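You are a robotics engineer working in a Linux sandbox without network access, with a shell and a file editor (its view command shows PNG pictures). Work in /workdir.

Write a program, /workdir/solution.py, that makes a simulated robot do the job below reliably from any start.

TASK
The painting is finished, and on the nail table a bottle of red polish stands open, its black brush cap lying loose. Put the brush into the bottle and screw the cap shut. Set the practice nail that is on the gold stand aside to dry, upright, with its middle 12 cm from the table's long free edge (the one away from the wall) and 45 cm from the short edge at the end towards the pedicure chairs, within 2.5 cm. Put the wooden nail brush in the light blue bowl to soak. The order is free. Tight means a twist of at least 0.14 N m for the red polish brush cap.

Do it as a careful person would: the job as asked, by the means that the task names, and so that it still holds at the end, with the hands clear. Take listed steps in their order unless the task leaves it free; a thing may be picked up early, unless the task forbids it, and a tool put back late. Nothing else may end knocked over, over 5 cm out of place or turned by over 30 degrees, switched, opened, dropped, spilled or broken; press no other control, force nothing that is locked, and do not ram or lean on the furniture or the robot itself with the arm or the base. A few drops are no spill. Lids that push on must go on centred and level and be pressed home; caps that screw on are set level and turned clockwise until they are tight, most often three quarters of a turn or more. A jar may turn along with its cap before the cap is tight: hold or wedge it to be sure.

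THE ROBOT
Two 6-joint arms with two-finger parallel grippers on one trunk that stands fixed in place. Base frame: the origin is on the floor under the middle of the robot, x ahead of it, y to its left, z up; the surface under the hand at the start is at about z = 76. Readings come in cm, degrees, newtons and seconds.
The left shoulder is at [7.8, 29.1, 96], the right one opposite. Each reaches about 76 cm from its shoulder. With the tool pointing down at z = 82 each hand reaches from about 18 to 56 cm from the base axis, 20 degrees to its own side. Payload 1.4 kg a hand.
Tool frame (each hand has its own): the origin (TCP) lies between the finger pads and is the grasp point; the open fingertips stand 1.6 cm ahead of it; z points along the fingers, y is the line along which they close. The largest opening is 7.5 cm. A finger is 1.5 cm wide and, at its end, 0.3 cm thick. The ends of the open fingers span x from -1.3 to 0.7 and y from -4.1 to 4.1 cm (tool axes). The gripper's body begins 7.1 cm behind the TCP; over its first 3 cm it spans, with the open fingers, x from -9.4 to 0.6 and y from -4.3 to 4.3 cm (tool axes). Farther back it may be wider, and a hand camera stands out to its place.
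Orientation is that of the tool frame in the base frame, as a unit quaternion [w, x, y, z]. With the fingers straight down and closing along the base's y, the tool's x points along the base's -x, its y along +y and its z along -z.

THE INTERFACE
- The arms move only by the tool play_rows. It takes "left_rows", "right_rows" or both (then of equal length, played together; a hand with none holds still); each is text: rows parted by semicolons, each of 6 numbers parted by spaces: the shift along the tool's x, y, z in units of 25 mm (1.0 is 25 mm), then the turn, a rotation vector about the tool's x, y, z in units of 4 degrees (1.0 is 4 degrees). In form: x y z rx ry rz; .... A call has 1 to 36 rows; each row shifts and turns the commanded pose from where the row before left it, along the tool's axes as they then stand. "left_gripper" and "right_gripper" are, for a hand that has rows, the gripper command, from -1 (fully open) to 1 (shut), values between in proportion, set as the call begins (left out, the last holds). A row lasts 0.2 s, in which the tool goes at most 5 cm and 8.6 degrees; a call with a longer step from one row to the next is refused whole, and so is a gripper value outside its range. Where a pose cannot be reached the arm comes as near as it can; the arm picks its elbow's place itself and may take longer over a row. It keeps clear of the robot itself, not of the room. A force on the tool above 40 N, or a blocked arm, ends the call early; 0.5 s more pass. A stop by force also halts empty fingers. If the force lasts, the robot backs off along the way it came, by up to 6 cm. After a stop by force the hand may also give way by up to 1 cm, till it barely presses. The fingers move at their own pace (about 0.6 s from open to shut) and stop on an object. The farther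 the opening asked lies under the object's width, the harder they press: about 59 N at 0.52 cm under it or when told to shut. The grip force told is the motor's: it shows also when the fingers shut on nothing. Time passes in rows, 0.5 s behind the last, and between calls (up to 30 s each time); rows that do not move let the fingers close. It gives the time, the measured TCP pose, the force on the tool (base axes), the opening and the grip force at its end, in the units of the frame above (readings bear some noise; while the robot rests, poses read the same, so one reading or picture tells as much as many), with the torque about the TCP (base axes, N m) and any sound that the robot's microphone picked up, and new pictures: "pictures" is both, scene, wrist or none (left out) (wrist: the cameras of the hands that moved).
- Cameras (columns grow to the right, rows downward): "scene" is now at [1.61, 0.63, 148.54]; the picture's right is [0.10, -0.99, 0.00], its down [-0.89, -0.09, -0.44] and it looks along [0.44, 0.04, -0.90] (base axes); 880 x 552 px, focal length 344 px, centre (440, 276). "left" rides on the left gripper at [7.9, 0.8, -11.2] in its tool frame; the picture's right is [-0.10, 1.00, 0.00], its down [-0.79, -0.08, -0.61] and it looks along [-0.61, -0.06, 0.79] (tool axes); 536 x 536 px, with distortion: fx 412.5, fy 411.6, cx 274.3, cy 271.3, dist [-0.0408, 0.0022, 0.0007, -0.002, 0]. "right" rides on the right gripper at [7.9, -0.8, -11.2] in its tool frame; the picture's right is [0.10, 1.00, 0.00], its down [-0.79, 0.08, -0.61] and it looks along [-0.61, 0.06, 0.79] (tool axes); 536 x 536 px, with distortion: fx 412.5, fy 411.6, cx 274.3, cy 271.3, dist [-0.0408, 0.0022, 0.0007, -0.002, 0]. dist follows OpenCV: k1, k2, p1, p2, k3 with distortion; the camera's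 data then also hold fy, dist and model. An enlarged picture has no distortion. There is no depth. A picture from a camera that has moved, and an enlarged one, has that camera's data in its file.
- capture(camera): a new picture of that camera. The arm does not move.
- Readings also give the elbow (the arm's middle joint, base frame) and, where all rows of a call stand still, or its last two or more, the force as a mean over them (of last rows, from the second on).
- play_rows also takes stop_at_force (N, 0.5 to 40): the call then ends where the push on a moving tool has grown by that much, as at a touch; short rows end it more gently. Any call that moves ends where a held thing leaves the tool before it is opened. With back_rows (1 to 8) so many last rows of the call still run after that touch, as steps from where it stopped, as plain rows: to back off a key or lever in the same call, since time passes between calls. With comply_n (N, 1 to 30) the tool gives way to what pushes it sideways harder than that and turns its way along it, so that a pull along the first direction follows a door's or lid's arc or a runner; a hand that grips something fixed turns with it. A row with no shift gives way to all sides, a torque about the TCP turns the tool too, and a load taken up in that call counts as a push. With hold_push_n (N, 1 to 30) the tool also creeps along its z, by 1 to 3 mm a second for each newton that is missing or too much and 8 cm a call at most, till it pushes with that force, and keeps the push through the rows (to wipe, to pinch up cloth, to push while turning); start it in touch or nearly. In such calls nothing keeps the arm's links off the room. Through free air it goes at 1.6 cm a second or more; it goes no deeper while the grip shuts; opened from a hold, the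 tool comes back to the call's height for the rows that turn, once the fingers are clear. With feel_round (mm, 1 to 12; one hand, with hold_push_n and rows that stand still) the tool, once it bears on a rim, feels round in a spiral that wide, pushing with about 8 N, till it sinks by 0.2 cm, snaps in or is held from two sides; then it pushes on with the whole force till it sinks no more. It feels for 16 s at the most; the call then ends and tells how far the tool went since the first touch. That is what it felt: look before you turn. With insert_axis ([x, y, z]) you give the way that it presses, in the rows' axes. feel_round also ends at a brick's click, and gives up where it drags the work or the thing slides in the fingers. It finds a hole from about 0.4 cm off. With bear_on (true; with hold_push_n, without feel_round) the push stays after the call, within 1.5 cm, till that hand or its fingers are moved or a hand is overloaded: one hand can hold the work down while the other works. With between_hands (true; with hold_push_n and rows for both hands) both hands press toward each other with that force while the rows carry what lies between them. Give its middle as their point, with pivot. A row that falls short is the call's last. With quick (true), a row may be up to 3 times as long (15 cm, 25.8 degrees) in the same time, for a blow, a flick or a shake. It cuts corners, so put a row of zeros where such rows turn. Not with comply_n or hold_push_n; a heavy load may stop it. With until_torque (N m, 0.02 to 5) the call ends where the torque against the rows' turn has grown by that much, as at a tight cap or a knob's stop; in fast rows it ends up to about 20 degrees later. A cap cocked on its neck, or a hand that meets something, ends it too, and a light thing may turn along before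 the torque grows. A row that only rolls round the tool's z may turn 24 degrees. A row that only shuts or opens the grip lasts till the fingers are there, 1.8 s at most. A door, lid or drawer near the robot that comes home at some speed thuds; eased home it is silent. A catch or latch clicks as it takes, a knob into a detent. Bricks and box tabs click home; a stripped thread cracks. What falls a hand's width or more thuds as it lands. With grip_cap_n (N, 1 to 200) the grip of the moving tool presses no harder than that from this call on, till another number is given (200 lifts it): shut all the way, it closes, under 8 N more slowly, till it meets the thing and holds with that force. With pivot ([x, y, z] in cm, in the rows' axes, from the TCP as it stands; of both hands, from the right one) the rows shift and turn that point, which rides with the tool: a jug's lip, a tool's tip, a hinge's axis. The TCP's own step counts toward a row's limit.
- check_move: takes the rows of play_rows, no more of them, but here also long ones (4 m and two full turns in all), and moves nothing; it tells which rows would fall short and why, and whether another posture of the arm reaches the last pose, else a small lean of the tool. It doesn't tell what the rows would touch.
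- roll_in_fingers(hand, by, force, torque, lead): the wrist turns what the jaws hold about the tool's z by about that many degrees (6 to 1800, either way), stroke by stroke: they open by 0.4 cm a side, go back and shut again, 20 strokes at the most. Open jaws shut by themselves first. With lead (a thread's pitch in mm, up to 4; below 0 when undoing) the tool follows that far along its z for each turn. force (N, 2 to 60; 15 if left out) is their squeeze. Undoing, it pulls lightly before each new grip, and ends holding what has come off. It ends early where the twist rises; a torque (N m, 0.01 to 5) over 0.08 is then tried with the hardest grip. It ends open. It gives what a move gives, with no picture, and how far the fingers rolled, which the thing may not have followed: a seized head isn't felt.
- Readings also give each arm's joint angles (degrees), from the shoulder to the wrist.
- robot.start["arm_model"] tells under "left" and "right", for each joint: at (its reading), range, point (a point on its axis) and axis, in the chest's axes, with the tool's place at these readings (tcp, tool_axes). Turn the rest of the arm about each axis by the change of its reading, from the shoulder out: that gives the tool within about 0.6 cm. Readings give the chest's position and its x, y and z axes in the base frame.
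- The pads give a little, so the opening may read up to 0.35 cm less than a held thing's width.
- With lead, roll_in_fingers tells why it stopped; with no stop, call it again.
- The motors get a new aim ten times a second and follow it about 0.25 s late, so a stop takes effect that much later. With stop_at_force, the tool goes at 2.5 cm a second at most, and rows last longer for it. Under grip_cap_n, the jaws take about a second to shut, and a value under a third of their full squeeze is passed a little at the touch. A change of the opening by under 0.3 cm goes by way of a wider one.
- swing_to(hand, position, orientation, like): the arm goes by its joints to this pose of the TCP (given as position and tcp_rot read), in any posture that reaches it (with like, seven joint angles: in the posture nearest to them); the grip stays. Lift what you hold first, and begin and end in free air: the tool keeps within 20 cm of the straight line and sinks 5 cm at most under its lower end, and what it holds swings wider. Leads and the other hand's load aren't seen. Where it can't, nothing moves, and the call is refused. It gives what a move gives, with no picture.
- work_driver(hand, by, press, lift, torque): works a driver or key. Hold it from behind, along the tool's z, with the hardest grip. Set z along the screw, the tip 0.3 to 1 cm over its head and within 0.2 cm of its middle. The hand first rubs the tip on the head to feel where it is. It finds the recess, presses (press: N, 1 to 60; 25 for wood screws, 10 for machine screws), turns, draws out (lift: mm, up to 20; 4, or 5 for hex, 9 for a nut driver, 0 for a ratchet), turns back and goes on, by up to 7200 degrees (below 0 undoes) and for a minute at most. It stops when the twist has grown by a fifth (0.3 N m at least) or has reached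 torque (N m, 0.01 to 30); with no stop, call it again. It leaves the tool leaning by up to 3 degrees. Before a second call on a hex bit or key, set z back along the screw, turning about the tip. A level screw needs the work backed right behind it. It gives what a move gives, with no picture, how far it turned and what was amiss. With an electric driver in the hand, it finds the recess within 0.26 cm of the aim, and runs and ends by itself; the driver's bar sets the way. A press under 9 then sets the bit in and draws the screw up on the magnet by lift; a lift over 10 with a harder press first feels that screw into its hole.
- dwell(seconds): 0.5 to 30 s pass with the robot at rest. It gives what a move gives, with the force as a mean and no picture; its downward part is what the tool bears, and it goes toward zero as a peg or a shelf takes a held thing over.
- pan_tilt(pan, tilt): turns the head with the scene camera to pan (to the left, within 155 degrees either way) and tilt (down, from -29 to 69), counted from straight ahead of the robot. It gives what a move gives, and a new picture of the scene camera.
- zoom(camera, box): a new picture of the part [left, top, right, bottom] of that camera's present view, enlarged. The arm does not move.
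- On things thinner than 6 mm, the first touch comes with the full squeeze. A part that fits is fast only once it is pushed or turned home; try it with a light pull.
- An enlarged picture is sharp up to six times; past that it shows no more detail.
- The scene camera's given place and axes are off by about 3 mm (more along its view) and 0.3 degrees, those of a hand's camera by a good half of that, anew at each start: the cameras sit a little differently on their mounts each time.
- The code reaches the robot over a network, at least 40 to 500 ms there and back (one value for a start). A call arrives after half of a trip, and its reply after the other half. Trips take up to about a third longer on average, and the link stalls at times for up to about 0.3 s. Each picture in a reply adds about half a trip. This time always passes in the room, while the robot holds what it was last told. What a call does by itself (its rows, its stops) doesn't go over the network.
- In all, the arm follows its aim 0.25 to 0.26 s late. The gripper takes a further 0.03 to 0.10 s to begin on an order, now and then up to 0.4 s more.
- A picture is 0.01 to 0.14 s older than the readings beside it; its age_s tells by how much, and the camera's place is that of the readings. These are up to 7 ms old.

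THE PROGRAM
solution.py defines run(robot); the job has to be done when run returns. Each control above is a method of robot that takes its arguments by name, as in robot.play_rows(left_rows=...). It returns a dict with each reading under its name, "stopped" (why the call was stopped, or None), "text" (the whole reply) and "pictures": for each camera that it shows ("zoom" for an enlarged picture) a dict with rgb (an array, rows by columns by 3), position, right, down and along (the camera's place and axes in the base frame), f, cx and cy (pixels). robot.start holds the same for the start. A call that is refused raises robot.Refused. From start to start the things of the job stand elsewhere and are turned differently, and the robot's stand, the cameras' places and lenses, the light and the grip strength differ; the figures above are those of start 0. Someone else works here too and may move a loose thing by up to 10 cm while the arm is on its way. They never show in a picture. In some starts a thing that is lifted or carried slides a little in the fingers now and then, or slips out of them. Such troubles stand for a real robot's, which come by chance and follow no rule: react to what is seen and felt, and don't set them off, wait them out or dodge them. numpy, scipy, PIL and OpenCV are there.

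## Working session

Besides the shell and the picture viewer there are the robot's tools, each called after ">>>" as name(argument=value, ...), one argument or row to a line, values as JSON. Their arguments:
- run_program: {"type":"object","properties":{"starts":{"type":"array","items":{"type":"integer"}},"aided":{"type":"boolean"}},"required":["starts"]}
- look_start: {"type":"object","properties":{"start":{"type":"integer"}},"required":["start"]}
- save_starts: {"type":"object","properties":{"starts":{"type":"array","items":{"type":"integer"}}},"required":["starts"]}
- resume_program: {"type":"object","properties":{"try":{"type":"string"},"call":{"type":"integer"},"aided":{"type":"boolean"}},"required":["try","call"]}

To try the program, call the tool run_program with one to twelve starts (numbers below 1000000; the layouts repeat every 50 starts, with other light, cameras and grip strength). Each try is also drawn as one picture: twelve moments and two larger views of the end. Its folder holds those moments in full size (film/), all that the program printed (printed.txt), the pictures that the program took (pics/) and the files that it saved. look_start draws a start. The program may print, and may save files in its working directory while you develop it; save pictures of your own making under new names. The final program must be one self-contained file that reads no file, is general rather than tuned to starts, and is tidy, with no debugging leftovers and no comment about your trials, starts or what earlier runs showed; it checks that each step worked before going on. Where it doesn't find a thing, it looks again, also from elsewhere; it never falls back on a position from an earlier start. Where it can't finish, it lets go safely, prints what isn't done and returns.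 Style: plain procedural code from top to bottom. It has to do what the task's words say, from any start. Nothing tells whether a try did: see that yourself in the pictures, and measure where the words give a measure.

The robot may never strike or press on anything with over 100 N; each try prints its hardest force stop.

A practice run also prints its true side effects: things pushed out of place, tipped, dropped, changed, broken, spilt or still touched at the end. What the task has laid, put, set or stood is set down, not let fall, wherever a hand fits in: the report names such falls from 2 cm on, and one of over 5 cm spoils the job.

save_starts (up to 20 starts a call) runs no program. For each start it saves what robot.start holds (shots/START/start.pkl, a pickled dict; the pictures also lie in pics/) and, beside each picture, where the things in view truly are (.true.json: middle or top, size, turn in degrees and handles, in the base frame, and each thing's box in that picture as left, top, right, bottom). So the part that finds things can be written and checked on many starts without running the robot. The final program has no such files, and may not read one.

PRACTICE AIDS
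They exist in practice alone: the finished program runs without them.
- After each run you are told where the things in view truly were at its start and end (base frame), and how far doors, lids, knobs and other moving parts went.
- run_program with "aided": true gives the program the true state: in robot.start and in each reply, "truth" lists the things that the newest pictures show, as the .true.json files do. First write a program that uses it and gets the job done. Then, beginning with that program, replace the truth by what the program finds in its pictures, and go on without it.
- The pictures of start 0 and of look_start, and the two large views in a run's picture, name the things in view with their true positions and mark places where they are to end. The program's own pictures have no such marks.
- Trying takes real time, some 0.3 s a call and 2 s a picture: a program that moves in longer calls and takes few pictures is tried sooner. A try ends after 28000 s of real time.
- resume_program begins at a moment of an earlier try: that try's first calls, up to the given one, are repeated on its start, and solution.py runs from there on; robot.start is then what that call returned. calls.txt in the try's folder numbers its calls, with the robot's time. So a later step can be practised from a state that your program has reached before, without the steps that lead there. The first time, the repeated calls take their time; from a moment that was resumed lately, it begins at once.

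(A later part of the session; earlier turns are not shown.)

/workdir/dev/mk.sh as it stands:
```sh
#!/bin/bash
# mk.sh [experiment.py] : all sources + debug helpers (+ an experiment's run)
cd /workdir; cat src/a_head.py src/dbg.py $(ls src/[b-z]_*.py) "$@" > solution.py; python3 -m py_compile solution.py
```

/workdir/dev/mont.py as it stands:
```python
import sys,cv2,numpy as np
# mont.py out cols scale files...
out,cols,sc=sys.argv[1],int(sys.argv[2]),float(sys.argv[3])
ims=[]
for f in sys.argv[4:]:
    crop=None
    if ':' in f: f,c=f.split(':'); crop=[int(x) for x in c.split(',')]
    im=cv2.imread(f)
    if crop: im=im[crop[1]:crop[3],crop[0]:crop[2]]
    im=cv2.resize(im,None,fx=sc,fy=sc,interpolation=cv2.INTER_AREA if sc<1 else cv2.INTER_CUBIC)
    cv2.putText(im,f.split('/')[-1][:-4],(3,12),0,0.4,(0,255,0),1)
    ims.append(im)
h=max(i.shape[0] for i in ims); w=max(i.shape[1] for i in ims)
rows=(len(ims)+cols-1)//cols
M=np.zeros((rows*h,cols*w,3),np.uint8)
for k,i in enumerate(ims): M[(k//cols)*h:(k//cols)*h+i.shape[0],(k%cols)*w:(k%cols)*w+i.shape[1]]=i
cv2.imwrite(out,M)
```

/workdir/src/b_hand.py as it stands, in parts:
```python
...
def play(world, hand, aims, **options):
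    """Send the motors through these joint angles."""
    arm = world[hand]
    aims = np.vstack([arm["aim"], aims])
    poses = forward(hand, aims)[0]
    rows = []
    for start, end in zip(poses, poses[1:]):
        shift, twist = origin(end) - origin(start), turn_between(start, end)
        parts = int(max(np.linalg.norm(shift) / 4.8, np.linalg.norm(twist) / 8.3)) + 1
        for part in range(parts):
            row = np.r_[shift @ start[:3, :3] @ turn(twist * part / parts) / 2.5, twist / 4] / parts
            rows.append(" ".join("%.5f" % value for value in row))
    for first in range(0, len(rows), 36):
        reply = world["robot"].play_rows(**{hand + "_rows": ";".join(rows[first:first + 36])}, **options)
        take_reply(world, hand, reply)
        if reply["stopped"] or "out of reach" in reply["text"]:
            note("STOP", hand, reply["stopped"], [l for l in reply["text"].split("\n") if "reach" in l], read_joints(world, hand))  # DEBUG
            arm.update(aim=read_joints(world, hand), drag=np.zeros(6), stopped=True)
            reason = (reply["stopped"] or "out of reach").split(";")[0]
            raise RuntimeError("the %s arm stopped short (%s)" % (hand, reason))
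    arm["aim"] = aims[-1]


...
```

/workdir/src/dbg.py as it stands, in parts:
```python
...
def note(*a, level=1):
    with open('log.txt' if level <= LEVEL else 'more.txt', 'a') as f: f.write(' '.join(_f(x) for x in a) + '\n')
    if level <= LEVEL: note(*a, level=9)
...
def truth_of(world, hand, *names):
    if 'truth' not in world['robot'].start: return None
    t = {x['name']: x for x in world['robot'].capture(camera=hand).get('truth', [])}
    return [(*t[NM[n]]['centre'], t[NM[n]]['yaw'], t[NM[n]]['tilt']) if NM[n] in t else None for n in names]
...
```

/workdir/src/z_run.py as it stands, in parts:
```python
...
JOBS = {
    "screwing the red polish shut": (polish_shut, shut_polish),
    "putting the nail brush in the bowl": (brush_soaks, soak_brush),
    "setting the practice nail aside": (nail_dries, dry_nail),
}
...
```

View /workdir/runs/039_start44/film.png

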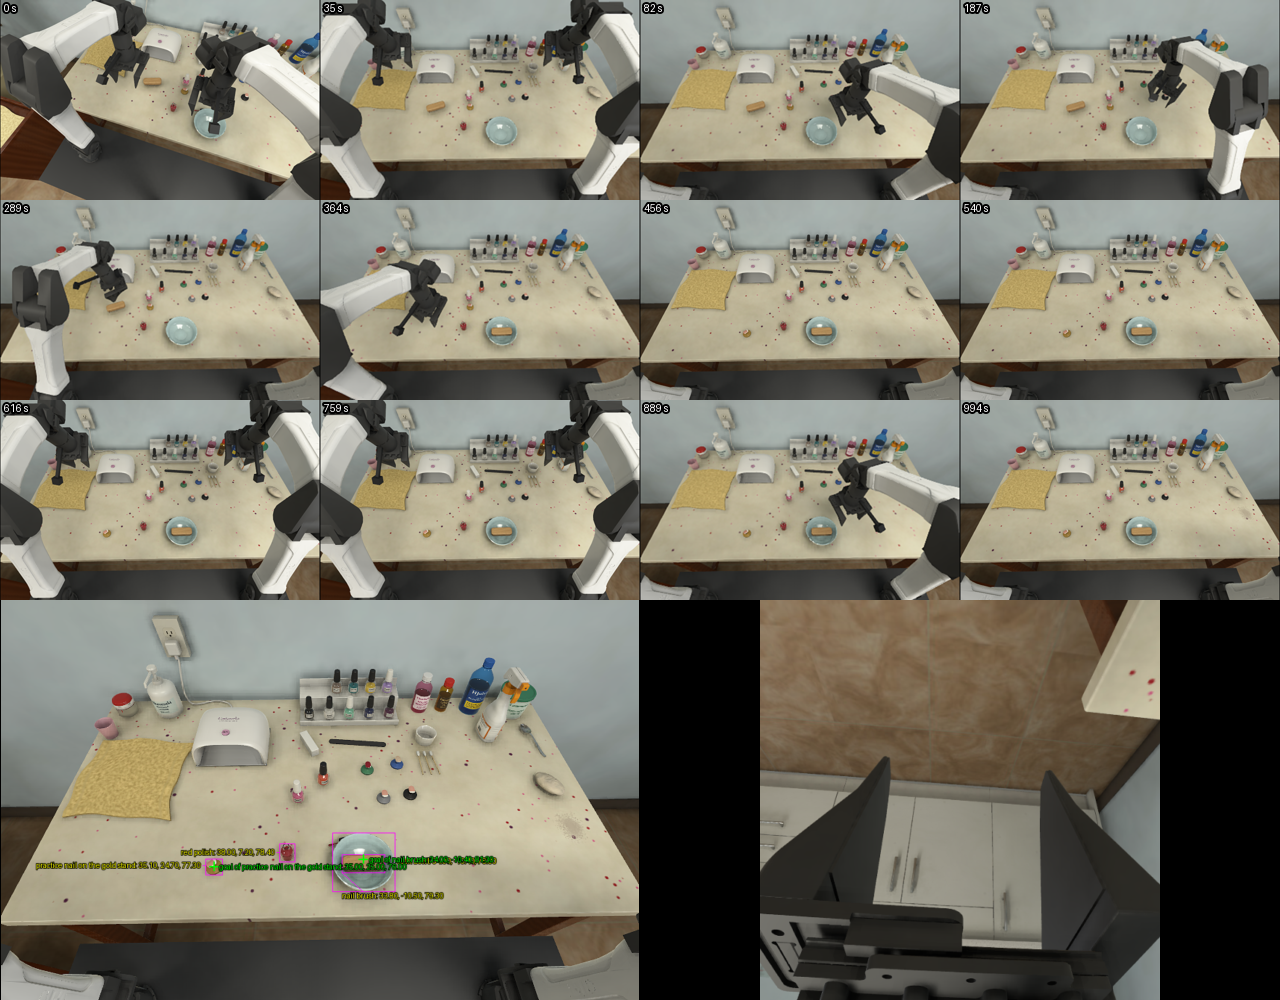

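View /workdir/runs/039_start46/film.png

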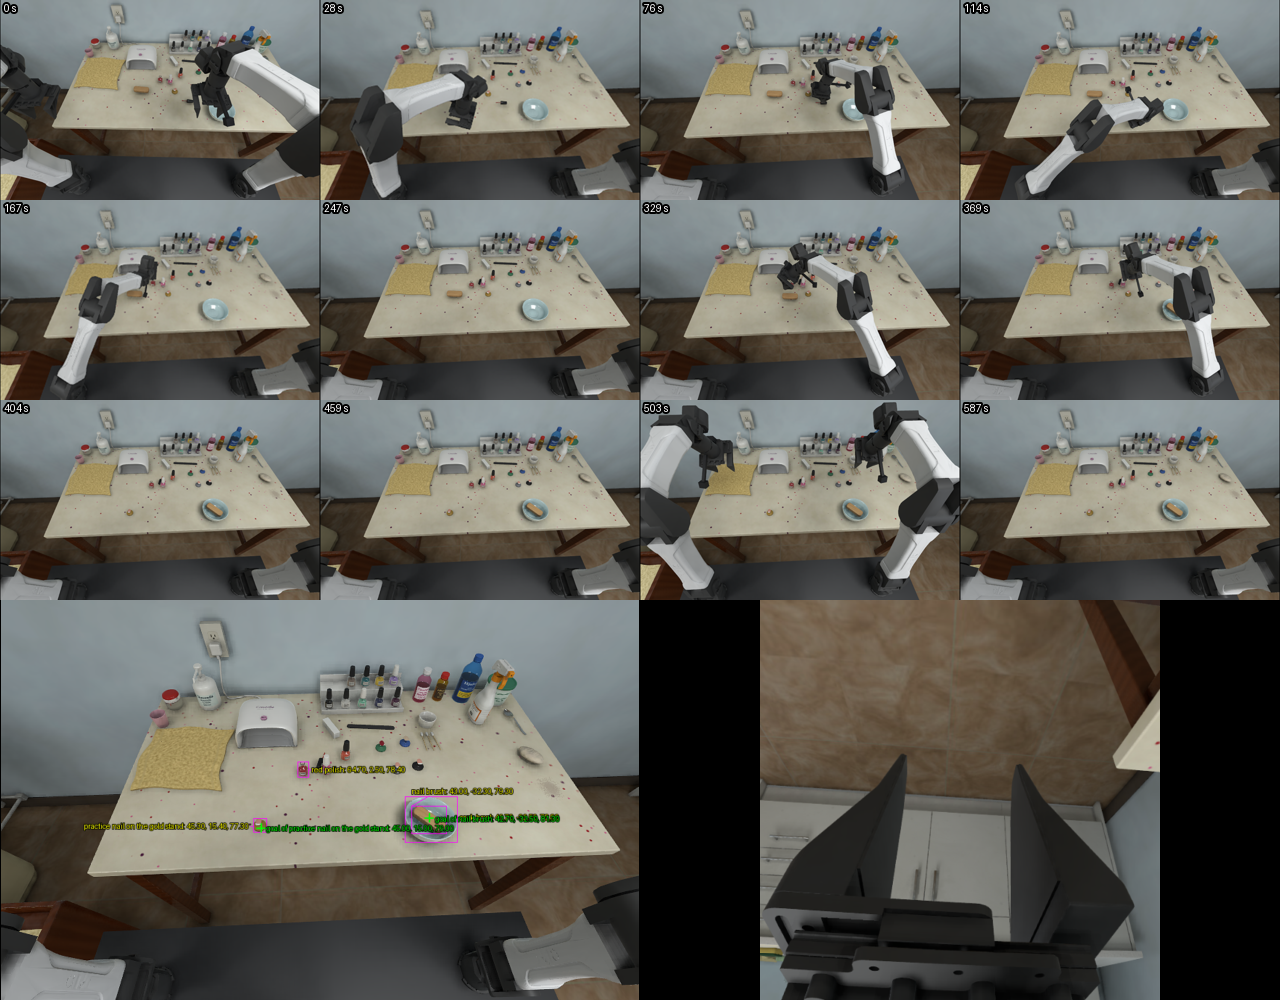

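```bash
cd /workdir; cat dev/load.py dev/fake.py dev/tab2.py dev/t_map.py dev/ed.py dev/sm.sh dev/lg.sh; ls runs/039_start44/pics | head -60 | tr '\n' ' '
```

```text
import glob
for _f_ in ['src/a_head.py','src/dbg.py']+sorted(glob.glob('src/[b-z]_*.py')): exec(compile(open(_f_).read(),_f_,'exec'))
np.set_printoptions(linewidth=200,suppress=True,precision=2)
def note(*a,level=1):
    if level<=LEVEL: print(*[_f(x) for x in a])
exec(open('dev/load.py').read())
import json
class R: pass
N2={'red polish':'bottle','red polish brush cap':'cap','practice nail on the gold stand':'stand','nail brush':'brush','soak bowl':'bowl','pink polish':'pink bottle','coral polish':'coral bottle'}
def truths(s):
    T={}
    for f in glob.glob(f'shots/{s}/pics/*.true.json'):
        for t in json.load(open(f))['things']: T[t['name']]=t
    return T
def fake(s):
    r=R(); r.start=pickle.load(open(f'shots/{s}/start.pkl','rb')); w=new_world(r); T=truths(s)
    t=T['nail table']; a=heading(np.array(t['yaw']))[:2]; ax=np.array([a,[a[1],-a[0]]]).T
    w['table']={'corner':np.array(t['top'][:2])-ax@[37.5,72.5],'axes':ax,'size':np.array([75,145.])}
    for n,k in N2.items():
        if n in T: w['things'][k]=np.array([*T[n]['centre'][:2],T[n]['yaw'] if k in('cap','brush') else 0])
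    if 'cap' in w['things']: w['things']['cap'][2]+=90
    g=T.get('practice nail on the grey stand')
    if g: w['clutter']=2.8*footprint(rings((2.3,0))+g['centre'])
    w['bare']=(w['clutter']==0)&(table_margin(w,grid_points(MAP_CORNER,MAP_SHAPE,2))>0)
    return w
import json,pickle,glob
import numpy as np
for s in range(40):
    T={}
    for f in glob.glob(f'shots/{s}/pics/*.true.json'):
        for t in json.load(open(f))['things']: T[t['name']]=t
    o=f'{s:2d} '
    for n,k in [('nail table','tab'),('red polish','bot'),('red polish brush cap','cap'),('practice nail on the gold stand','gold'),('nail brush','br'),('soak bowl','bowl')]:
        t=T.get(n)
        if t is None: o+=k+' none | '; continue
        c=t.get('centre',t.get('top'))
        o+=f"{k} {c[0]:.1f},{c[1]:5.1f} {t['yaw']:4.0f} | "
    print(o, T['soak bowl']['size'], T['nail brush']['size'] if 'nail brush' in T else '')
exec(open('dev/load.py').read())
import sys
from PIL import Image
ims=[]
for f in sys.argv[1:]:
    w=pickle.load(open(f,'rb')); h=w['clutter']
    im=cv2.applyColorMap((h/11*255).astype(np.uint8),cv2.COLORMAP_JET)[...,::-1].copy(); im[h==0]=255
    im[table_margin(w,grid_points(MAP_CORNER,MAP_SHAPE,2))<0]=200
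    for n,p in w['things'].items():
        for s in solids_of(n,p): im[footprint(s)]=0
    ims.append(cv2.resize(im[::-1,::-1][:210,40:420],None,fx=2,fy=2,interpolation=cv2.INTER_NEAREST))
Image.fromarray(np.vstack(ims)).save('/tmp/map.png')
def sub(p,*pairs):
    p='/workdir/src/'+p; s=open(p).read()
    for a,b in zip(pairs[::2],pairs[1::2]):
        assert s.count(a)==1,(p,s.count(a),a)
        s=s.replace(a,b)
    open(p,'w').write(s)
def fn(p,name,new):
    import re
    p='/workdir/src/'+p; s=open(p).read()
    m=re.search(r'^def %s\(.*?(?=\n\n\n|\Z)'%name,s,re.S|re.M); assert m,name
    s=s[:m.start()]+new.strip('\n')+s[m.end():] if new else s[:m.start()]+s[m.end()+3:]
    open(p,'w').write(s)
#!/bin/bash
cd /workdir; for d in runs/$1*; do echo "== ${d#runs/} dabs $(grep -c '  dab' $d/more.txt) sights $(grep -c ' sight' $d/more.txt) stages $(grep -c '^survey' $d/more.txt) free twist max $(grep '^ stroke' $d/more.txt | awk '$2<325' | sed 's/.*\[//; s/\]//' | tr ' ' '\n' | sort -g | tail -1)"; grep -E "SETBACK|firm|room|${2:-XXX}" $d/log.txt | cut -c1-150; done
#!/bin/bash
# lg.sh RUN [grep -v pattern] [width]
cd /workdir; for d in runs/$1*; do echo "== $d"; grep -Ev "^look|${2:-^XXX}" $d/log.txt | sed 's/; the commanded pose is now the measured one//; s/(the readings are from after the stop)//' | cut -c1-${3:-170} | awk '!s[$0]++' | head -${4:-60}; done
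000_left.json 000_left.png 000_right.json 000_right.png 000_scene.json 000_scene.png 004_scene.json 004_scene.png 005_scene.json 005_scene.png 006_scene.json 006_scene.png 007_scene.json 007_scene.png 008_scene.json 008_scene.png 009_zoom.json 009_zoom.png 010_zoom.json 010_zoom.png 011_zoom.json 011_zoom.png 012_zoom.json 012_zoom.png 013_zoom.json 013_zoom.png 018_scene.json 018_scene.png 019_zoom.json 019_zoom.png 020_zoom.json 020_zoom.png 021_zoom.json 021_zoom.png 022_zoom.json 022_zoom.png 029_left.json 029_left.png 032_left.json 032_left.png 034_left.json 034_left.png 037_left.json 037_left.png 042_right.json 042_right.png 045_right.json 045_right.png 047_right.json 047_right.png 050_right.json 050_right.png 053_scene.json 053_scene.png 054_zoom.json 054_zoom.png 055_zoom.json 055_zoom.png 056_zoom.json 056_zoom.png 
```

```bash
cd /workdir; awk '$2>112 && $2<250' runs/039_start46/calls.txt | tr '\n' ';' | sed 's/ s / /g; s/play_rows/p/g'; echo; ls runs/039_start46/pics/*.png | sed 's/.*\///' | sed -n 30,90p | tr '\n' ' '
```

```text
60 112.3 p;61 112.4 capture;62 112.6 capture;63 114.3 p;64 114.4 capture;65 114.6 capture;66 115.5 p;67 116.7 p;68 118.1 p;69 119.7 p;70 121.6 p;71 121.7 capture;72 121.8 zoom;73 129.9 p;74 130.0 capture;75 130.2 capture;76 131.0 p;77 131.1 capture;78 131.2 zoom;79 131.4 capture;80 131.6 zoom;81 133.7 p;82 133.8 capture;83 135.9 p;84 137.3 p;85 139.3 p;86 140.9 p;87 142.5 p;88 143.3 p;89 144.3 p;90 145.9 p;91 147.3 p;92 149.1 p;93 150.5 p;94 151.3 p;95 152.3 p;96 153.7 p;97 155.3 p;98 156.3 p;99 158.0 p;100 159.8 p;101 161.2 p;102 163.0 p;103 164.4 p;104 165.4 p;105 166.6 p;106 168.2 p;107 169.3 p;108 170.3 p;109 172.3 p;110 173.7 p;111 175.9 p;112 177.3 p;113 178.9 p;114 180.7 p;115 180.8 capture;116 181.0 zoom;117 183.0 p;118 185.4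 p;119 188.4 p;120 191.5 p;121 193.7 p;122 193.8 capture;123 193.9 zoom;124 195.7 p;125 197.5 p;126 199.9 p;127 201.7 p;128 203.1 p;129 204.1 p;130 205.3 p;131 206.9 p;132 207.7 p;133 208.7 p;134 210.3 p;135 211.3 p;136 212.3 p;137 214.0 p;138 215.2 p;139 216.2 p;140 218.0 p;141 219.2 p;142 220.5 p;143 221.5 p;144 221.6 capture;145 221.8 zoom;146 222.9 p;147 224.1 p;148 225.1 p;149 226.5 p;150 226.5 capture;151 226.7 zoom;152 229.2 p;153 231.0 p;154 239.1 p;155 239.9 p;156 240.0 capture;157 240.2 zoom;158 240.3 zoom;159 240.5 zoom;160 240.7 zoom;161 241.4 zoom;162 241.7 zoom;163 246.6 capture;164 246.8 zoom;165 247.0 zoom;166 247.1 zoom;167 247.3 zoom;168 248.2 zoom;169 248.5 zoom;
064_zoom.png 065_zoom.png 066_zoom.png 067_zoom.png 068_zoom.png 069_zoom.png 074_scene.png 075_left.png 077_scene.png 078_left.png 085_left.png 086_zoom.png 089_scene.png 090_left.png 092_left.png 093_zoom.png 094_left.png 095_zoom.png 097_scene.png 135_left.png 136_zoom.png 143_left.png 144_zoom.png 168_left.png 169_zoom.png 174_left.png 175_zoom.png 181_scene.png 182_zoom.png 183_zoom.png 184_zoom.png 185_zoom.png 186_zoom.png 187_zoom.png 188_scene.png 189_zoom.png 190_zoom.png 191_zoom.png 192_zoom.png 193_zoom.png 194_zoom.png 195_scene.png 196_zoom.png 197_zoom.png 198_zoom.png 199_zoom.png 200_zoom.png 203_scene.png 204_zoom.png 205_zoom.png 206_zoom.png 207_zoom.png 208_zoom.png 214_scene.png 215_left.png 217_scene.png 219_scene.png 220_zoom.png 221_zoom.png 222_zoom.png 223_zoom.png 
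```

```bash
cd /workdir; p=runs/039_start46/pics; python3 dev/mont.py pics/m46.png 4 0.62 $p/092_left.png $p/093_zoom.png $p/095_zoom.png $p/135_left.png $p/136_zoom.png $p/143_left.png $p/144_zoom.png $p/168_left.png $p/169_zoom.png $p/174_left.png $p/175_zoom.png $p/187_zoom.png:170,0,706,536
```

```text
(no output)
```

View /workdir/pics/m46.png

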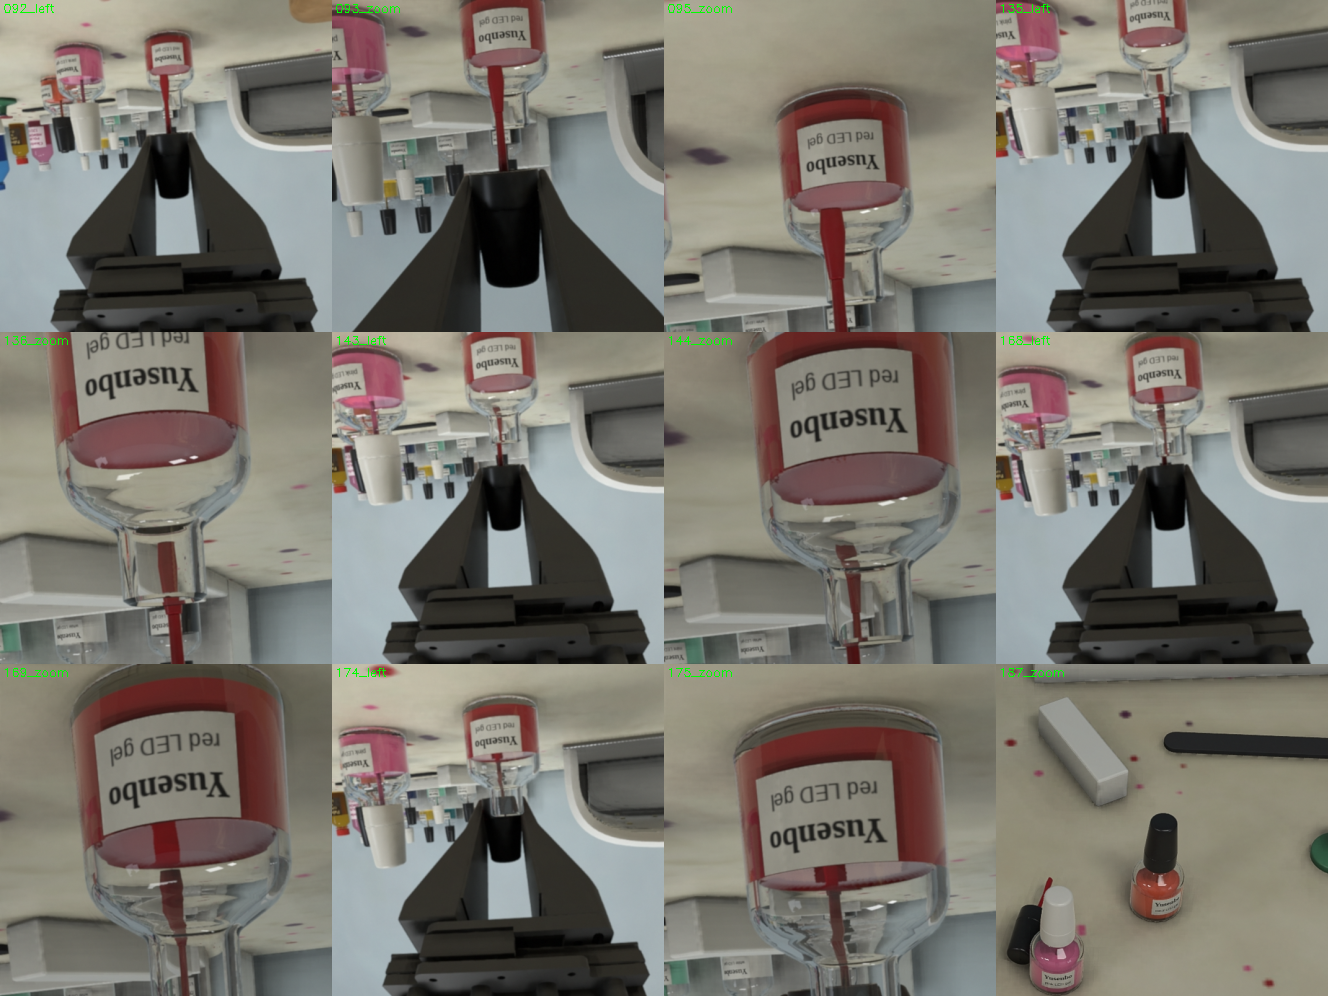

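```bash
cd /workdir; cat dev/t_sight.py dev/e9.py; ls runs/03[3-7]*/sight*.pkl | wc -l
cat > /tmp/e.py <<'EOF'


def plan_screwing(world):
    note("END", truth_of(world, "scene", "bottle", "cap"))
    raise SystemExit
_run = run
def run(robot):
    global MOST_SETBACKS
    MOST_SETBACKS = 1
    for k in list(JOBS)[1:]: del JOBS[k]
    try: _run(robot)
    except SystemExit: print('cap on')
EOF
cp /tmp/e.py dev/e_capon.py; dev/mk.sh dev/e_capon.py
```

```text
exec(open('dev/load.py').read())
import sys
ims=[]; res=[]
for f in sys.argv[1:]:
    picture,tool,held,foot,truth=pickle.load(open(f,'rb'))
    if foot.ndim==2: foot=origin(foot)-CAP_SEAT*UP
    if isinstance(held,dict): held=held['pose']
    picture['colours']=picture['colours'].astype(np.float32)
    found, shares = fit_outline([picture], [("reddish", POLISH_BODY)], lambda point: pose_at(point, np.eye(3)), foot,[0.3, 0.3, 0.3], (0.8, 0.5, 0.3, 0.2, 0.12, 0.08))
    A=np.array([heading(bearing(tool[:3,2])),heading(bearing(tool[:3,2])+90),UP])
    if held is not None and truth and None not in truth:
        t=placed(np.array([[0,0,.2]]),tool@held)[0]-(np.array(truth[0][:3])-[*truth[1][:2],76])
        print(f[5:],'prior',A@(foot-t),'fit',A@(found-t),shares[0]); res.append([A@(foot-t),A@(found-t)])
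    else: print(f[5:],A@(found-foot),shares[0])
    im=picture['rgb'][...,::-1].copy()
    m=(paint(picture,'reddish')>0); im[m^ndimage.binary_erosion(m)]=(255,255,0)
    h=cv2.convexHull(np.round((project(picture,POLISH_BODY+found))*16).astype(np.int32))
    cv2.polylines(im,[h],True,(0,255,0),1,cv2.LINE_AA,4)
    c=project(picture,found+1.4*UP); r=2.4*picture['f']/np.linalg.norm(found-picture['position'])
    ims.append(cv2.resize(cv2.getRectSubPix(im,(int(2*r),int(2*r)),tuple(c)),(300,300),interpolation=cv2.INTER_AREA)[::-1,::-1])
if res: print('mean',np.mean(res,0).ravel(),'sd',np.std(res,0).ravel())
n=min(len(ims),5)
while len(ims)%n: ims.append(0*ims[0])
cv2.imwrite('pics/a.png',np.vstack([np.hstack(ims[i:i+n]) for i in range(0,len(ims),n)]))


def run(robot):
    world = new_world(robot); hand = 'left'
    for lean, reach in ((0, 47), (25, 47), (30, 52), (0, 42)):
        p = shoulder(hand) * [1, 1, 0] + reach * heading(-15.0) + (TABLE_Z + 1.6) * UP
        pose = pose_at(p, tool_axes(-15.0, lean))
        travel(world, hand, pose, 5); set_fingers(world, hand, 0)
        settle(world, hand, raised(pose, 2.5), 0.5)
        move(world, hand, raised(pose, -1.5), 0.4, touching=True)
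        j = read_joints(world, hand)
        try:
            drive(world, hand, pressing(hand, j, np.linspace(3, 20, 6)), touching=True)
            j = read_joints(world, hand)
            for f in np.arange(27, 42, 1.5):
                play(world, hand, pressing(hand, j, np.array([f, f])))
                note(lean, reach, f, world[hand]['aim'] - read_joints(world, hand), np.array(world['reply'][hand + '_contact_force']))
        except RuntimeError as e:
            pass
        move(world, hand, raised(pose, 5), 0.5, touching=True)
        restate_aim(world, hand)
        if reach > 50:
            move(world, hand, raised(pose, -1.5), 0.4, touching=True)
            a = -read_pose(world, hand)[2, :3]
            r = robot.play_rows(left_rows=';'.join(['0 0 0 0 0 0'] * 30), hold_push_n=30, insert_axis=a.tolist())
            note(r['text'][:900]); take_reply(world, hand, r); world[hand]['aim'] = read_joints(world, hand)
            move(world, hand, raised(pose, 8), 0.5, touching=True); restate_aim(world, hand)
151
```

>>> run_program(
  starts=[46,96,146,196,246,296],
  aided=true,
)

```text
start 46: the program ran to its end; ended at 184 s after 126 calls; force stops 0; side effects: none; picture: runs/040_start46/film.png
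truly, at the start (base frame, cm): red polish middle [66.4, 1.5, 78.4], turned -103.0 degrees; practice nail on the gold stand middle [57.9, -7.9, 77.3], turned -39.0 degrees; nail table top [70.5, -12.5, 76.0], turned 0.0 degrees; nail brush middle [57.4, 13.0, 77.7], turned 85.0 degrees; soak bowl middle [42.7, -32.5, 78.8], turned 96.0 degrees; red polish brush cap middle [50.3, -15.1, 77.1], turned 0.0 degrees; pink polish brush cap middle [65.0, -5.0, 80.2], turned -90.0 degrees; pink polish middle [65.0, -5.0, 78.4], turned -90.0 degrees; practice nail on the grey stand middle [64.7, -28.5, 77.3], turned 0.0 degrees
truly, at the end (base frame, cm): red polish middle [66.5, 1.5, 78.4], turned -104.0 degrees; practice nail on the gold stand middle [57.9, -7.9, 77.3], turned -39.0 degrees; nail table top [70.5, -12.5, 76.0], turned 0.0 degrees; nail brush middle [57.4, 13.0, 77.7], turned 85.0 degrees; soak bowl middle [42.7, -32.5, 78.8], turned 96.0 degrees
truly, parts that move: nail lamp key slides from 0 (shut) to 2 (open) mm: -0 at the start, -0 to -0 on the way, -0 at the end
cap on

start 96: the program ran to its end; ended at 176 s after 116 calls; force stops 0; side effects: none; picture: runs/040_start96/film.png
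truly, at the start (base frame, cm): red polish middle [66.4, 1.5, 78.4], turned -103.0 degrees; practice nail on the gold stand middle [57.9, -7.9, 77.3], turned -39.0 degrees; nail table top [70.5, -12.5, 76.0], turned 0.0 degrees; nail brush middle [57.4, 13.0, 77.7], turned 85.0 degrees; soak bowl middle [42.7, -32.5, 78.8], turned 96.0 degrees; red polish brush cap middle [50.3, -15.1, 77.1], turned 0.0 degrees; pink polish brush cap middle [65.0, -5.0, 80.2], turned -90.0 degrees; pink polish middle [65.0, -5.0, 78.4], turned -90.0 degrees; practice nail on the grey stand middle [64.7, -28.5, 77.3], turned 0.0 degrees
truly, at the end (base frame, cm): red polish middle [66.4, 1.5, 78.4], turned -103.0 degrees; practice nail on the gold stand middle [57.9, -7.9, 77.3], turned -39.0 degrees; nail table top [70.5, -12.5, 76.0], turned 0.0 degrees; nail brush middle [57.4, 13.0, 77.7], turned 85.0 degrees; soak bowl middle [42.7, -32.5, 78.8], turned 96.0 degrees
truly, parts that move: nail lamp key slides from 0 (shut) to 2 (open) mm: -0 at the start, -0 to -0 on the way, -0 at the end
cap on

start 146: the program ran to its end; ended at 250 s after 106 calls; force stops 0; side effects: none; picture: runs/040_start146/film.png
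truly, at the start (base frame, cm): red polish middle [66.4, 1.5, 78.4], turned -103.0 degrees; practice nail on the gold stand middle [57.9, -7.9, 77.3], turned -39.0 degrees; nail table top [70.5, -12.5, 76.0], turned 0.0 degrees; nail brush middle [57.4, 13.0, 77.7], turned 85.0 degrees; soak bowl middle [42.7, -32.5, 78.8], turned 96.0 degrees; red polish brush cap middle [50.3, -15.1, 77.1], turned 0.0 degrees; pink polish brush cap middle [65.0, -5.0, 80.2], turned -90.0 degrees; pink polish middle [65.0, -5.0, 78.4], turned -90.0 degrees; practice nail on the grey stand middle [64.7, -28.5, 77.3], turned 0.0 degrees
truly, at the end (base frame, cm): red polish middle [66.4, 1.5, 78.4], turned -103.0 degrees; practice nail on the gold stand middle [57.9, -7.9, 77.3], turned -39.0 degrees; nail table top [70.5, -12.5, 76.0], turned 0.0 degrees; nail brush middle [57.4, 13.0, 77.7], turned 85.0 degrees; soak bowl middle [42.7, -32.5, 78.8], turned 96.0 degrees
truly, parts that move: nail lamp key slides from 0 (shut) to 2 (open) mm: -0 at the start, -0 to -0 on the way, -0 at the end
Setback in screwing the red polish shut: the bottle is not found.
Setback in screwing the red polish shut: the bottle is not found.
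Not done: screwing the red polish shut.

start 196: the program ran to its end; ended at 211 s after 114 calls; force stops 0; side effects: none; picture: runs/040_start196/film.png
truly, at the start (base frame, cm): red polish middle [66.4, 1.5, 78.4], turned -103.0 degrees; practice nail on the gold stand middle [57.9, -7.9, 77.3], turned -39.0 degrees; nail table top [70.5, -12.5, 76.0], turned 0.0 degrees; nail brush middle [57.4, 13.0, 77.7], turned 85.0 degrees; soak bowl middle [42.7, -32.5, 78.8], turned 96.0 degrees; red polish brush cap middle [50.3, -15.1, 77.1], turned 0.0 degrees; pink polish brush cap middle [65.0, -5.0, 80.2], turned -90.0 degrees; practice nail on the grey stand middle [64.7, -28.5, 77.3], turned 0.0 degrees; pink polish middle [65.0, -5.0, 78.4], turned -90.0 degrees
truly, at the end (base frame, cm): red polish middle [66.3, 1.5, 78.4], turned -103.0 degrees; practice nail on the gold stand middle [57.9, -7.9, 77.3], turned -39.0 degrees; nail table top [70.5, -12.5, 76.0], turned 0.0 degrees; nail brush middle [57.4, 13.0, 77.7], turned 85.0 degrees; soak bowl middle [42.7, -32.5, 78.8], turned 96.0 degrees
truly, parts that move: nail lamp key slides from 0 (shut) to 2 (open) mm: -0 at the start, -0 to -0 on the way, -0 at the end
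cap on

start 246: the program ran to its end; ended at 229 s after 106 calls; force stops 0; side effects: none; picture: runs/040_start246/film.png
truly, at the start (base frame, cm): red polish middle [66.4, 1.5, 78.4], turned -103.0 degrees; practice nail on the gold stand middle [57.9, -7.9, 77.3], turned -39.0 degrees; nail table top [70.5, -12.5, 76.0], turned 0.0 degrees; nail brush middle [57.4, 13.0, 77.7], turned 85.0 degrees; soak bowl middle [42.7, -32.5, 78.8], turned 96.0 degrees; red polish brush cap middle [50.3, -15.1, 77.1], turned 0.0 degrees; pink polish brush cap middle [65.0, -5.0, 80.2], turned -90.0 degrees; pink polish middle [65.0, -5.0, 78.4], turned -90.0 degrees; coral polish brush cap middle [71.0, -12.0, 80.2], turned -70.0 degrees
truly, at the end (base frame, cm): red polish middle [66.4, 1.5, 78.4], turned -103.0 degrees; practice nail on the gold stand middle [57.9, -7.9, 77.3], turned -39.0 degrees; nail table top [70.5, -12.5, 76.0], turned 0.0 degrees; nail brush middle [57.4, 13.0, 77.7], turned 85.0 degrees; soak bowl middle [42.7, -32.5, 78.8], turned 96.0 degrees
truly, parts that move: nail lamp key slides from 0 (shut) to 2 (open) mm: -0 at the start, -0 to -0 on the way, -0 at the end
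Setback in screwing the red polish shut: the bottle is not found.
Setback in screwing the red polish shut: the bottle is not found.
Not done: screwing the red polish shut.

start 296: the program ran to its end; ended at 224 s after 139 calls; force stops 0; side effects: none; picture: runs/040_start296/film.png
truly, at the start (base frame, cm): red polish middle [66.4, 1.5, 78.4], turned -103.0 degrees; practice nail on the gold stand middle [57.9, -7.9, 77.3], turned -39.0 degrees; nail table top [70.5, -12.5, 76.0], turned 0.0 degrees; nail brush middle [57.4, 13.0, 77.7], turned 85.0 degrees; soak bowl middle [42.7, -32.5, 78.8], turned 96.0 degrees; red polish brush cap middle [50.3, -15.1, 77.1], turned 0.0 degrees; pink polish brush cap middle [65.0, -5.0, 80.2], turned -90.0 degrees; pink polish middle [65.0, -5.0, 78.4], turned -90.0 degrees; practice nail on the grey stand middle [64.7, -28.5, 77.3], turned 0.0 degrees
truly, at the end (base frame, cm): red polish middle [66.2, 1.5, 78.4], turned -104.0 degrees; practice nail on the gold stand middle [57.9, -7.9, 77.3], turned -39.0 degrees; nail table top [70.5, -12.5, 76.0], turned 0.0 degrees; nail brush middle [57.4, 13.0, 77.7], turned 85.0 degrees; soak bowl middle [42.7, -32.5, 78.8], turned 96.0 degrees
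truly, parts that move: nail lamp key slides from 0 (shut) to 2 (open) mm: -0 at the start, -0 to -0 on the way, -0 at the end
cap on
```

>>> save_starts(
  starts=[40,41,42,43,44,45,46,47,48,49],
)

```text
shots/40: start.pkl, pics/000_scene.true.json, pics/000_right.true.json, pics/000_left.true.json
shots/41: start.pkl, pics/000_scene.true.json, pics/000_right.true.json, pics/000_left.true.json
shots/42: start.pkl, pics/000_scene.true.json, pics/000_right.true.json, pics/000_left.true.json
shots/43: start.pkl, pics/000_scene.true.json, pics/000_right.true.json, pics/000_left.true.json
shots/44: start.pkl, pics/000_scene.true.json, pics/000_right.true.json, pics/000_left.true.json
shots/45: start.pkl, pics/000_scene.true.json, pics/000_right.true.json, pics/000_left.true.json
shots/46: start.pkl, pics/000_scene.true.json, pics/000_right.true.json, pics/000_left.true.json
shots/47: start.pkl, pics/000_scene.true.json, pics/000_right.true.json, pics/000_left.true.json
shots/48: start.pkl, pics/000_scene.true.json, pics/000_right.true.json, pics/000_left.true.json
shots/49: start.pkl, pics/000_scene.true.json, pics/000_right.true.json, pics/000_left.true.json
```

```bash
cd /workdir; cp dev/final_v2.py solution.py; for s in 146 246; do grep "part bottle" runs/040_start$s/more.txt | head -14; echo; done; for s in 46 96 196 296; do echo == $s; grep -E "^survey|in hand| sight|  dab" runs/040_start$s/more.txt | cut -c1-200 | head -22; done
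```

```text
    part bottle red [66.1 1.14 6.74] 0.77 0.85
    part bottle dark [66.1 1.14 6.74] 0.08 0.10
    part bottle red [66.09 1.16 4.99] 0.75 0.87
    part bottle dark [66.09 1.16 4.99] 0.06 0.10
    part bottle red [66.09 1.14 5.36] 0.77 0.85
    part bottle dark [66.09 1.14 5.36] 0.08 0.10
    part bottle red [66.08 1.14 5.46] 0.81 0.87
    part bottle dark [66.08 1.14 5.46] 0.09 0.07
    part bottle red [66.1 1.13 6.25] 0.78 0.85
    part bottle dark [66.1 1.13 6.25] 0.09 0.11
    part bottle red [66.1 1.15 2.27] 0.73 0.85
    part bottle dark [66.1 1.15 2.27] 0.11 0.11
    part bottle red [66.09 1.13 2.3] 0.80 0.84
    part bottle dark [66.09 1.13 2.3] 0.05 0.08

    part bottle red [66.25 1.67 0.79] 0.80 0.85
    part bottle dark [66.25 1.67 0.79] 0.09 0.10
    part bottle red [66.27 1.66 1.57] 0.80 0.85
    part bottle dark [66.27 1.66 1.57] 0.11 0.10
    part bottle red [66.25 1.65 7.84] 0.78 0.85
    part bottle dark [66.25 1.65 7.84] 0.08 0.11
    part bottle red [66.26 1.64 -4.55] 0.72 0.86
    part bottle dark [66.26 1.64 -4.55] 0.06 0.09
    part bottle red [66.26 1.67 3.17] 0.78 0.85
    part bottle dark [66.26 1.67 3.17] 0.12 0.10
    part bottle red [66.27 1.67 7.43] 0.77 0.85
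    part bottle dark [66.27 1.67 7.43] 0.17 0.11
    part bottle red [66.26 1.64 -2.27] 0.78 0.83
    part bottle dark [66.26 1.64 -2.27] 0.06 0.10

== 46
survey | pink bottle [65.1 -5.3] 1.41 | coral bottle [71.2 -12.4] 1.48 | bottle [66.9 1.2] 0.80 | cap [50.5 -15.3] 1.14 | stand [58.3 -8.3] 1.28 | brush [57.9 12.8] 1.09 | bowl [42.7 -32.9] 1.43 missi
survey | cap [44.9 -5.2] 1.16 missing []
 in hand [-0.15 -0.03 -0.04 0.32 -2.54 -0.55] [0.56 0.94] tilt 92.55 [(44.6, -4.9, 78.7, -59.0, 95)]
 in hand [0.11 0.11 0.15 -0.24 0.18 0.27] [0.56 0.84] tilt 0.35 [(62.0, 2.8, 83.2, 59.0, 3)]
 sight [-0.01 0.25 -0.09] [0.75] [-5.33 1.58 8.55]
  dab 0 [0. 0.] [-0.06 0.11 3.87] [-0.01 -0.03 3.04] true depth 0.41 side 0.04 z 83.7 tilts 3 0
 sight [-0.06 -0.03 -0.04] [0.69] [-0.77 0.17 7.3]
  dab 0 [0. 0.] [-0.05 0.06 0.91] [0.01 -0.03 -0.05] true depth 0.09 side 0.03 z 80.6 tilts 3 3
 sight [-0.03 -0.01 0.02] [0.67] [-0.72 0.16 5.76]
survey | capped bottle [67.2 1.1] 1.43 missing ['cap', 'bottle']
== 96
survey | pink bottle [64.9 -4.7] 1.41 | coral bottle [71. -11.8] 1.45 | bottle [66.7 1.7] 0.85 | cap [50.5 -14.6] 1.09 | stand [58.2 -7.7] 1.30 | brush [57.8 13.2] 1.25 | bowl [42.9 -32.1] 1.43 missin
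survey | cap [45.2 -0.2] 1.18 missing []
 in hand [-0.29 0.02 -0.09 0.35 -0.73 -0.67] [0.53 0.86] tilt 94.42 [(44.4, -0.3, 79.1, -62.0, 96)]
 in hand [-0.11 0.1 -0.01 -0.25 -2.02 0.3] [0.56 0.89] tilt 1.99 [(61.2, 2.3, 83.8, 65.0, 1)]
 sight [0.04 0.48 -0.34] [0.77] [-5.69 0.68 8.53]
  dab 0 [0. 0.] [0.14 -0.06 4.57] [0.12 0.02 2.72] true depth -0.12 side 0.08 z 83.5 tilts 1 0
 sight [0. -0.03 -0.19] [0.59] [-0.61 -0.03 7.64]
  dab 0 [0. 0.] [0.09 -0.27 1.24] [0.25 -0.05 0.26] true depth 0.08 side 0.12 z 81.0 tilts 1 0
 sight [-0.03 -0.08 -0.07] [0.8] [-0.49 0.07 5.74]
survey | capped bottle [66.3 1.7] 0.76 missing ['bottle', 'cap']
== 196
survey | pink bottle [65.2 -5.] 1.41 | coral bottle [71.2 -12.1] 1.29 | bottle [67. 1.5] 0.80 | cap [50.6 -15.] 1.14 | stand [58.4 -8.] 1.30 | brush [58. 13.1] 1.09 | bowl [42.9 -32.6] 1.43 missing []
survey | cap [44.6 -0.] 1.18 missing []
 in hand [0.07 0.1 -0.13 -0.15 -0.99 0.16] [0.47 0.94] tilt 93.84 [(44.1, -0.1, 79.0, -59.0, 95)]
 in hand [-0.18 -0.05 -0.01 -0.01 -1.88 0.05] [0.53 0.92] tilt 2.02 [(61.9, 2.2, 83.6, 73.0, 2)]
 sight [-0.08 0.16 -0.2] [0.84] [-5.31 0.84 8.76]
  dab 0 [0. 0.] [0.07 0.04 4.05] [0.01 -0. 3.01] true depth 0.22 side -0.06 z 83.5 tilts 4 0
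 sight [-0.07 0.09 -0.07] [0.86] [-0.53 0.01 7.37]
  dab 0 [0. 0.] [-0.1 0.06 0.8] [0.02 0.03 0.03] true depth 0.10 side 0.02 z 80.6 tilts 3 3
 sight [-0. -0.01 0.22] [0.7] [-0.58 0.11 5.45]
survey | capped bottle [67. 1.5] 1.43 missing ['bottle', 'cap']
== 296
survey | pink bottle [64.1 -5.] 1.37 | coral bottle [70.1 -12.] 1.52 | cap [49.8 -14.9] 1.09 | stand [57.5 -8.] 1.07 | brush [57. 12.9] 1.51 | bowl [42.3 -32.4] 1.43 | bottle [65.8 1.4] 0.82 missing [
survey | cap [45. -0.] 1.18 missing []
 in hand [-0.3 0.16 0.04 -0.17 -2.25 0.11] [0.56 0.94] tilt 93.04 [(45.2, 0.1, 78.9, -60.0, 95)]
 in hand [0.02 -0.21 0.17 0.26 0.12 -0.16] [0.58 0.94] tilt 0.16 [(61.2, 2.2, 83.5, 69.0, 2)]
 sight [0.04 0.26 -0.21] [0.55] [-5.8 0.94 8.56]
  dab 0 [0. 0.] [-0.11 0.03 3.97] [0.09 -0.03 3.51] true depth -0.22 side 0.05 z 84.3 tilts 2 0
  dab 1 [0.18 -0.05] [0.2 -0.08 4.02] [0.23 -0.05 2.89] true depth -0.10 side -0.02 z 83.6 tilts 2 0
 sight [0.04 -0.03 -0.13] [0.61] [-0.87 0.29 7.49]
  dab 0 [0. 0.] [-0. -0.07 0.84] [0.14 -0.04 -0.07] true depth 0.10 side 0.02 z 80.6 tilts 2 2
 sight [0.02 -0.08 0.06] [0.77] [-0.83 0.31 5.53]
survey | capped bottle [65.2 1.4] 0.74 missing ['cap', 'bottle']
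```

```bash
cd /workdir; ls runs/040_start146/pics/*.png | sed 's/.*\///' | head -40 | tr '\n' ' '; python3 dev/mont.py pics/a.png 2 0.75 runs/040_start146/pics/009_zoom.png runs/040_start246/pics/009_zoom.png runs/040_start46/pics/013_zoom.png runs/039_start44/pics/013_zoom.png; cat dev/t_see2.py
```

```text
000_left.png 000_right.png 000_scene.png 004_scene.png 005_scene.png 006_scene.png 007_scene.png 008_scene.png 009_zoom.png 010_zoom.png 011_zoom.png 012_zoom.png 013_zoom.png 018_scene.png 019_zoom.png 020_zoom.png 021_zoom.png 022_zoom.png 028_left.png 031_left.png 033_left.png 036_left.png 040_right.png 043_right.png 045_right.png 048_right.png 051_scene.png 052_zoom.png 053_zoom.png 054_zoom.png 055_zoom.png 056_zoom.png 060_scene.png 061_zoom.png 062_zoom.png 063_zoom.png 064_zoom.png 070_left.png 072_left.png 075_left.png exec(open('dev/t_find.py').read()); exec(open('dev/fake.py').read())
LEVEL=0
import os
src=open('src/c_see.py').read(); i=src.index('def paint'); src=src[i:src.index('def sample')]
dirs={}
for d in sorted(glob.glob('runs/0*')):
    if len(glob.glob(d+'/pics/0[01]*zoom.png'))>5: dirs[int(d.split('start')[1])]=d
res=[]
for s,d in sorted(dirs.items()):
    w=fake(s); fs=sorted(glob.glob(d+'/pics/*zoom.png')); P=[pic(f) for f in fs[:14]]; P=[p for p in P if p['f']<1500 and p['position'][2]>140]
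    if 'cap' not in w['things'] or not P: continue
    tinted(w,'scene',pic(sorted(glob.glob(d+'/pics/*scene.png'))[1])); P=[tinted(w,'scene',p) for p in P]
    o=[]
    for th in ('0.5','0.42','0.36'):
        exec(src.replace('"black": lambda: [0.5','"black": lambda: ['+th)); [p.pop('black',0) for p in P]
        pl,f=find_thing(w,P,'cap'); o+=[f,9 if pl is None else distance(pl,w['things']['cap'])]
    res.append([s]+o)
res=np.array(res); print(len(res),np.median(res,0)); print(res[(res[:,1::2].min(1)<0.8)|(res[:,2::2].max(1)>0.9)])
```

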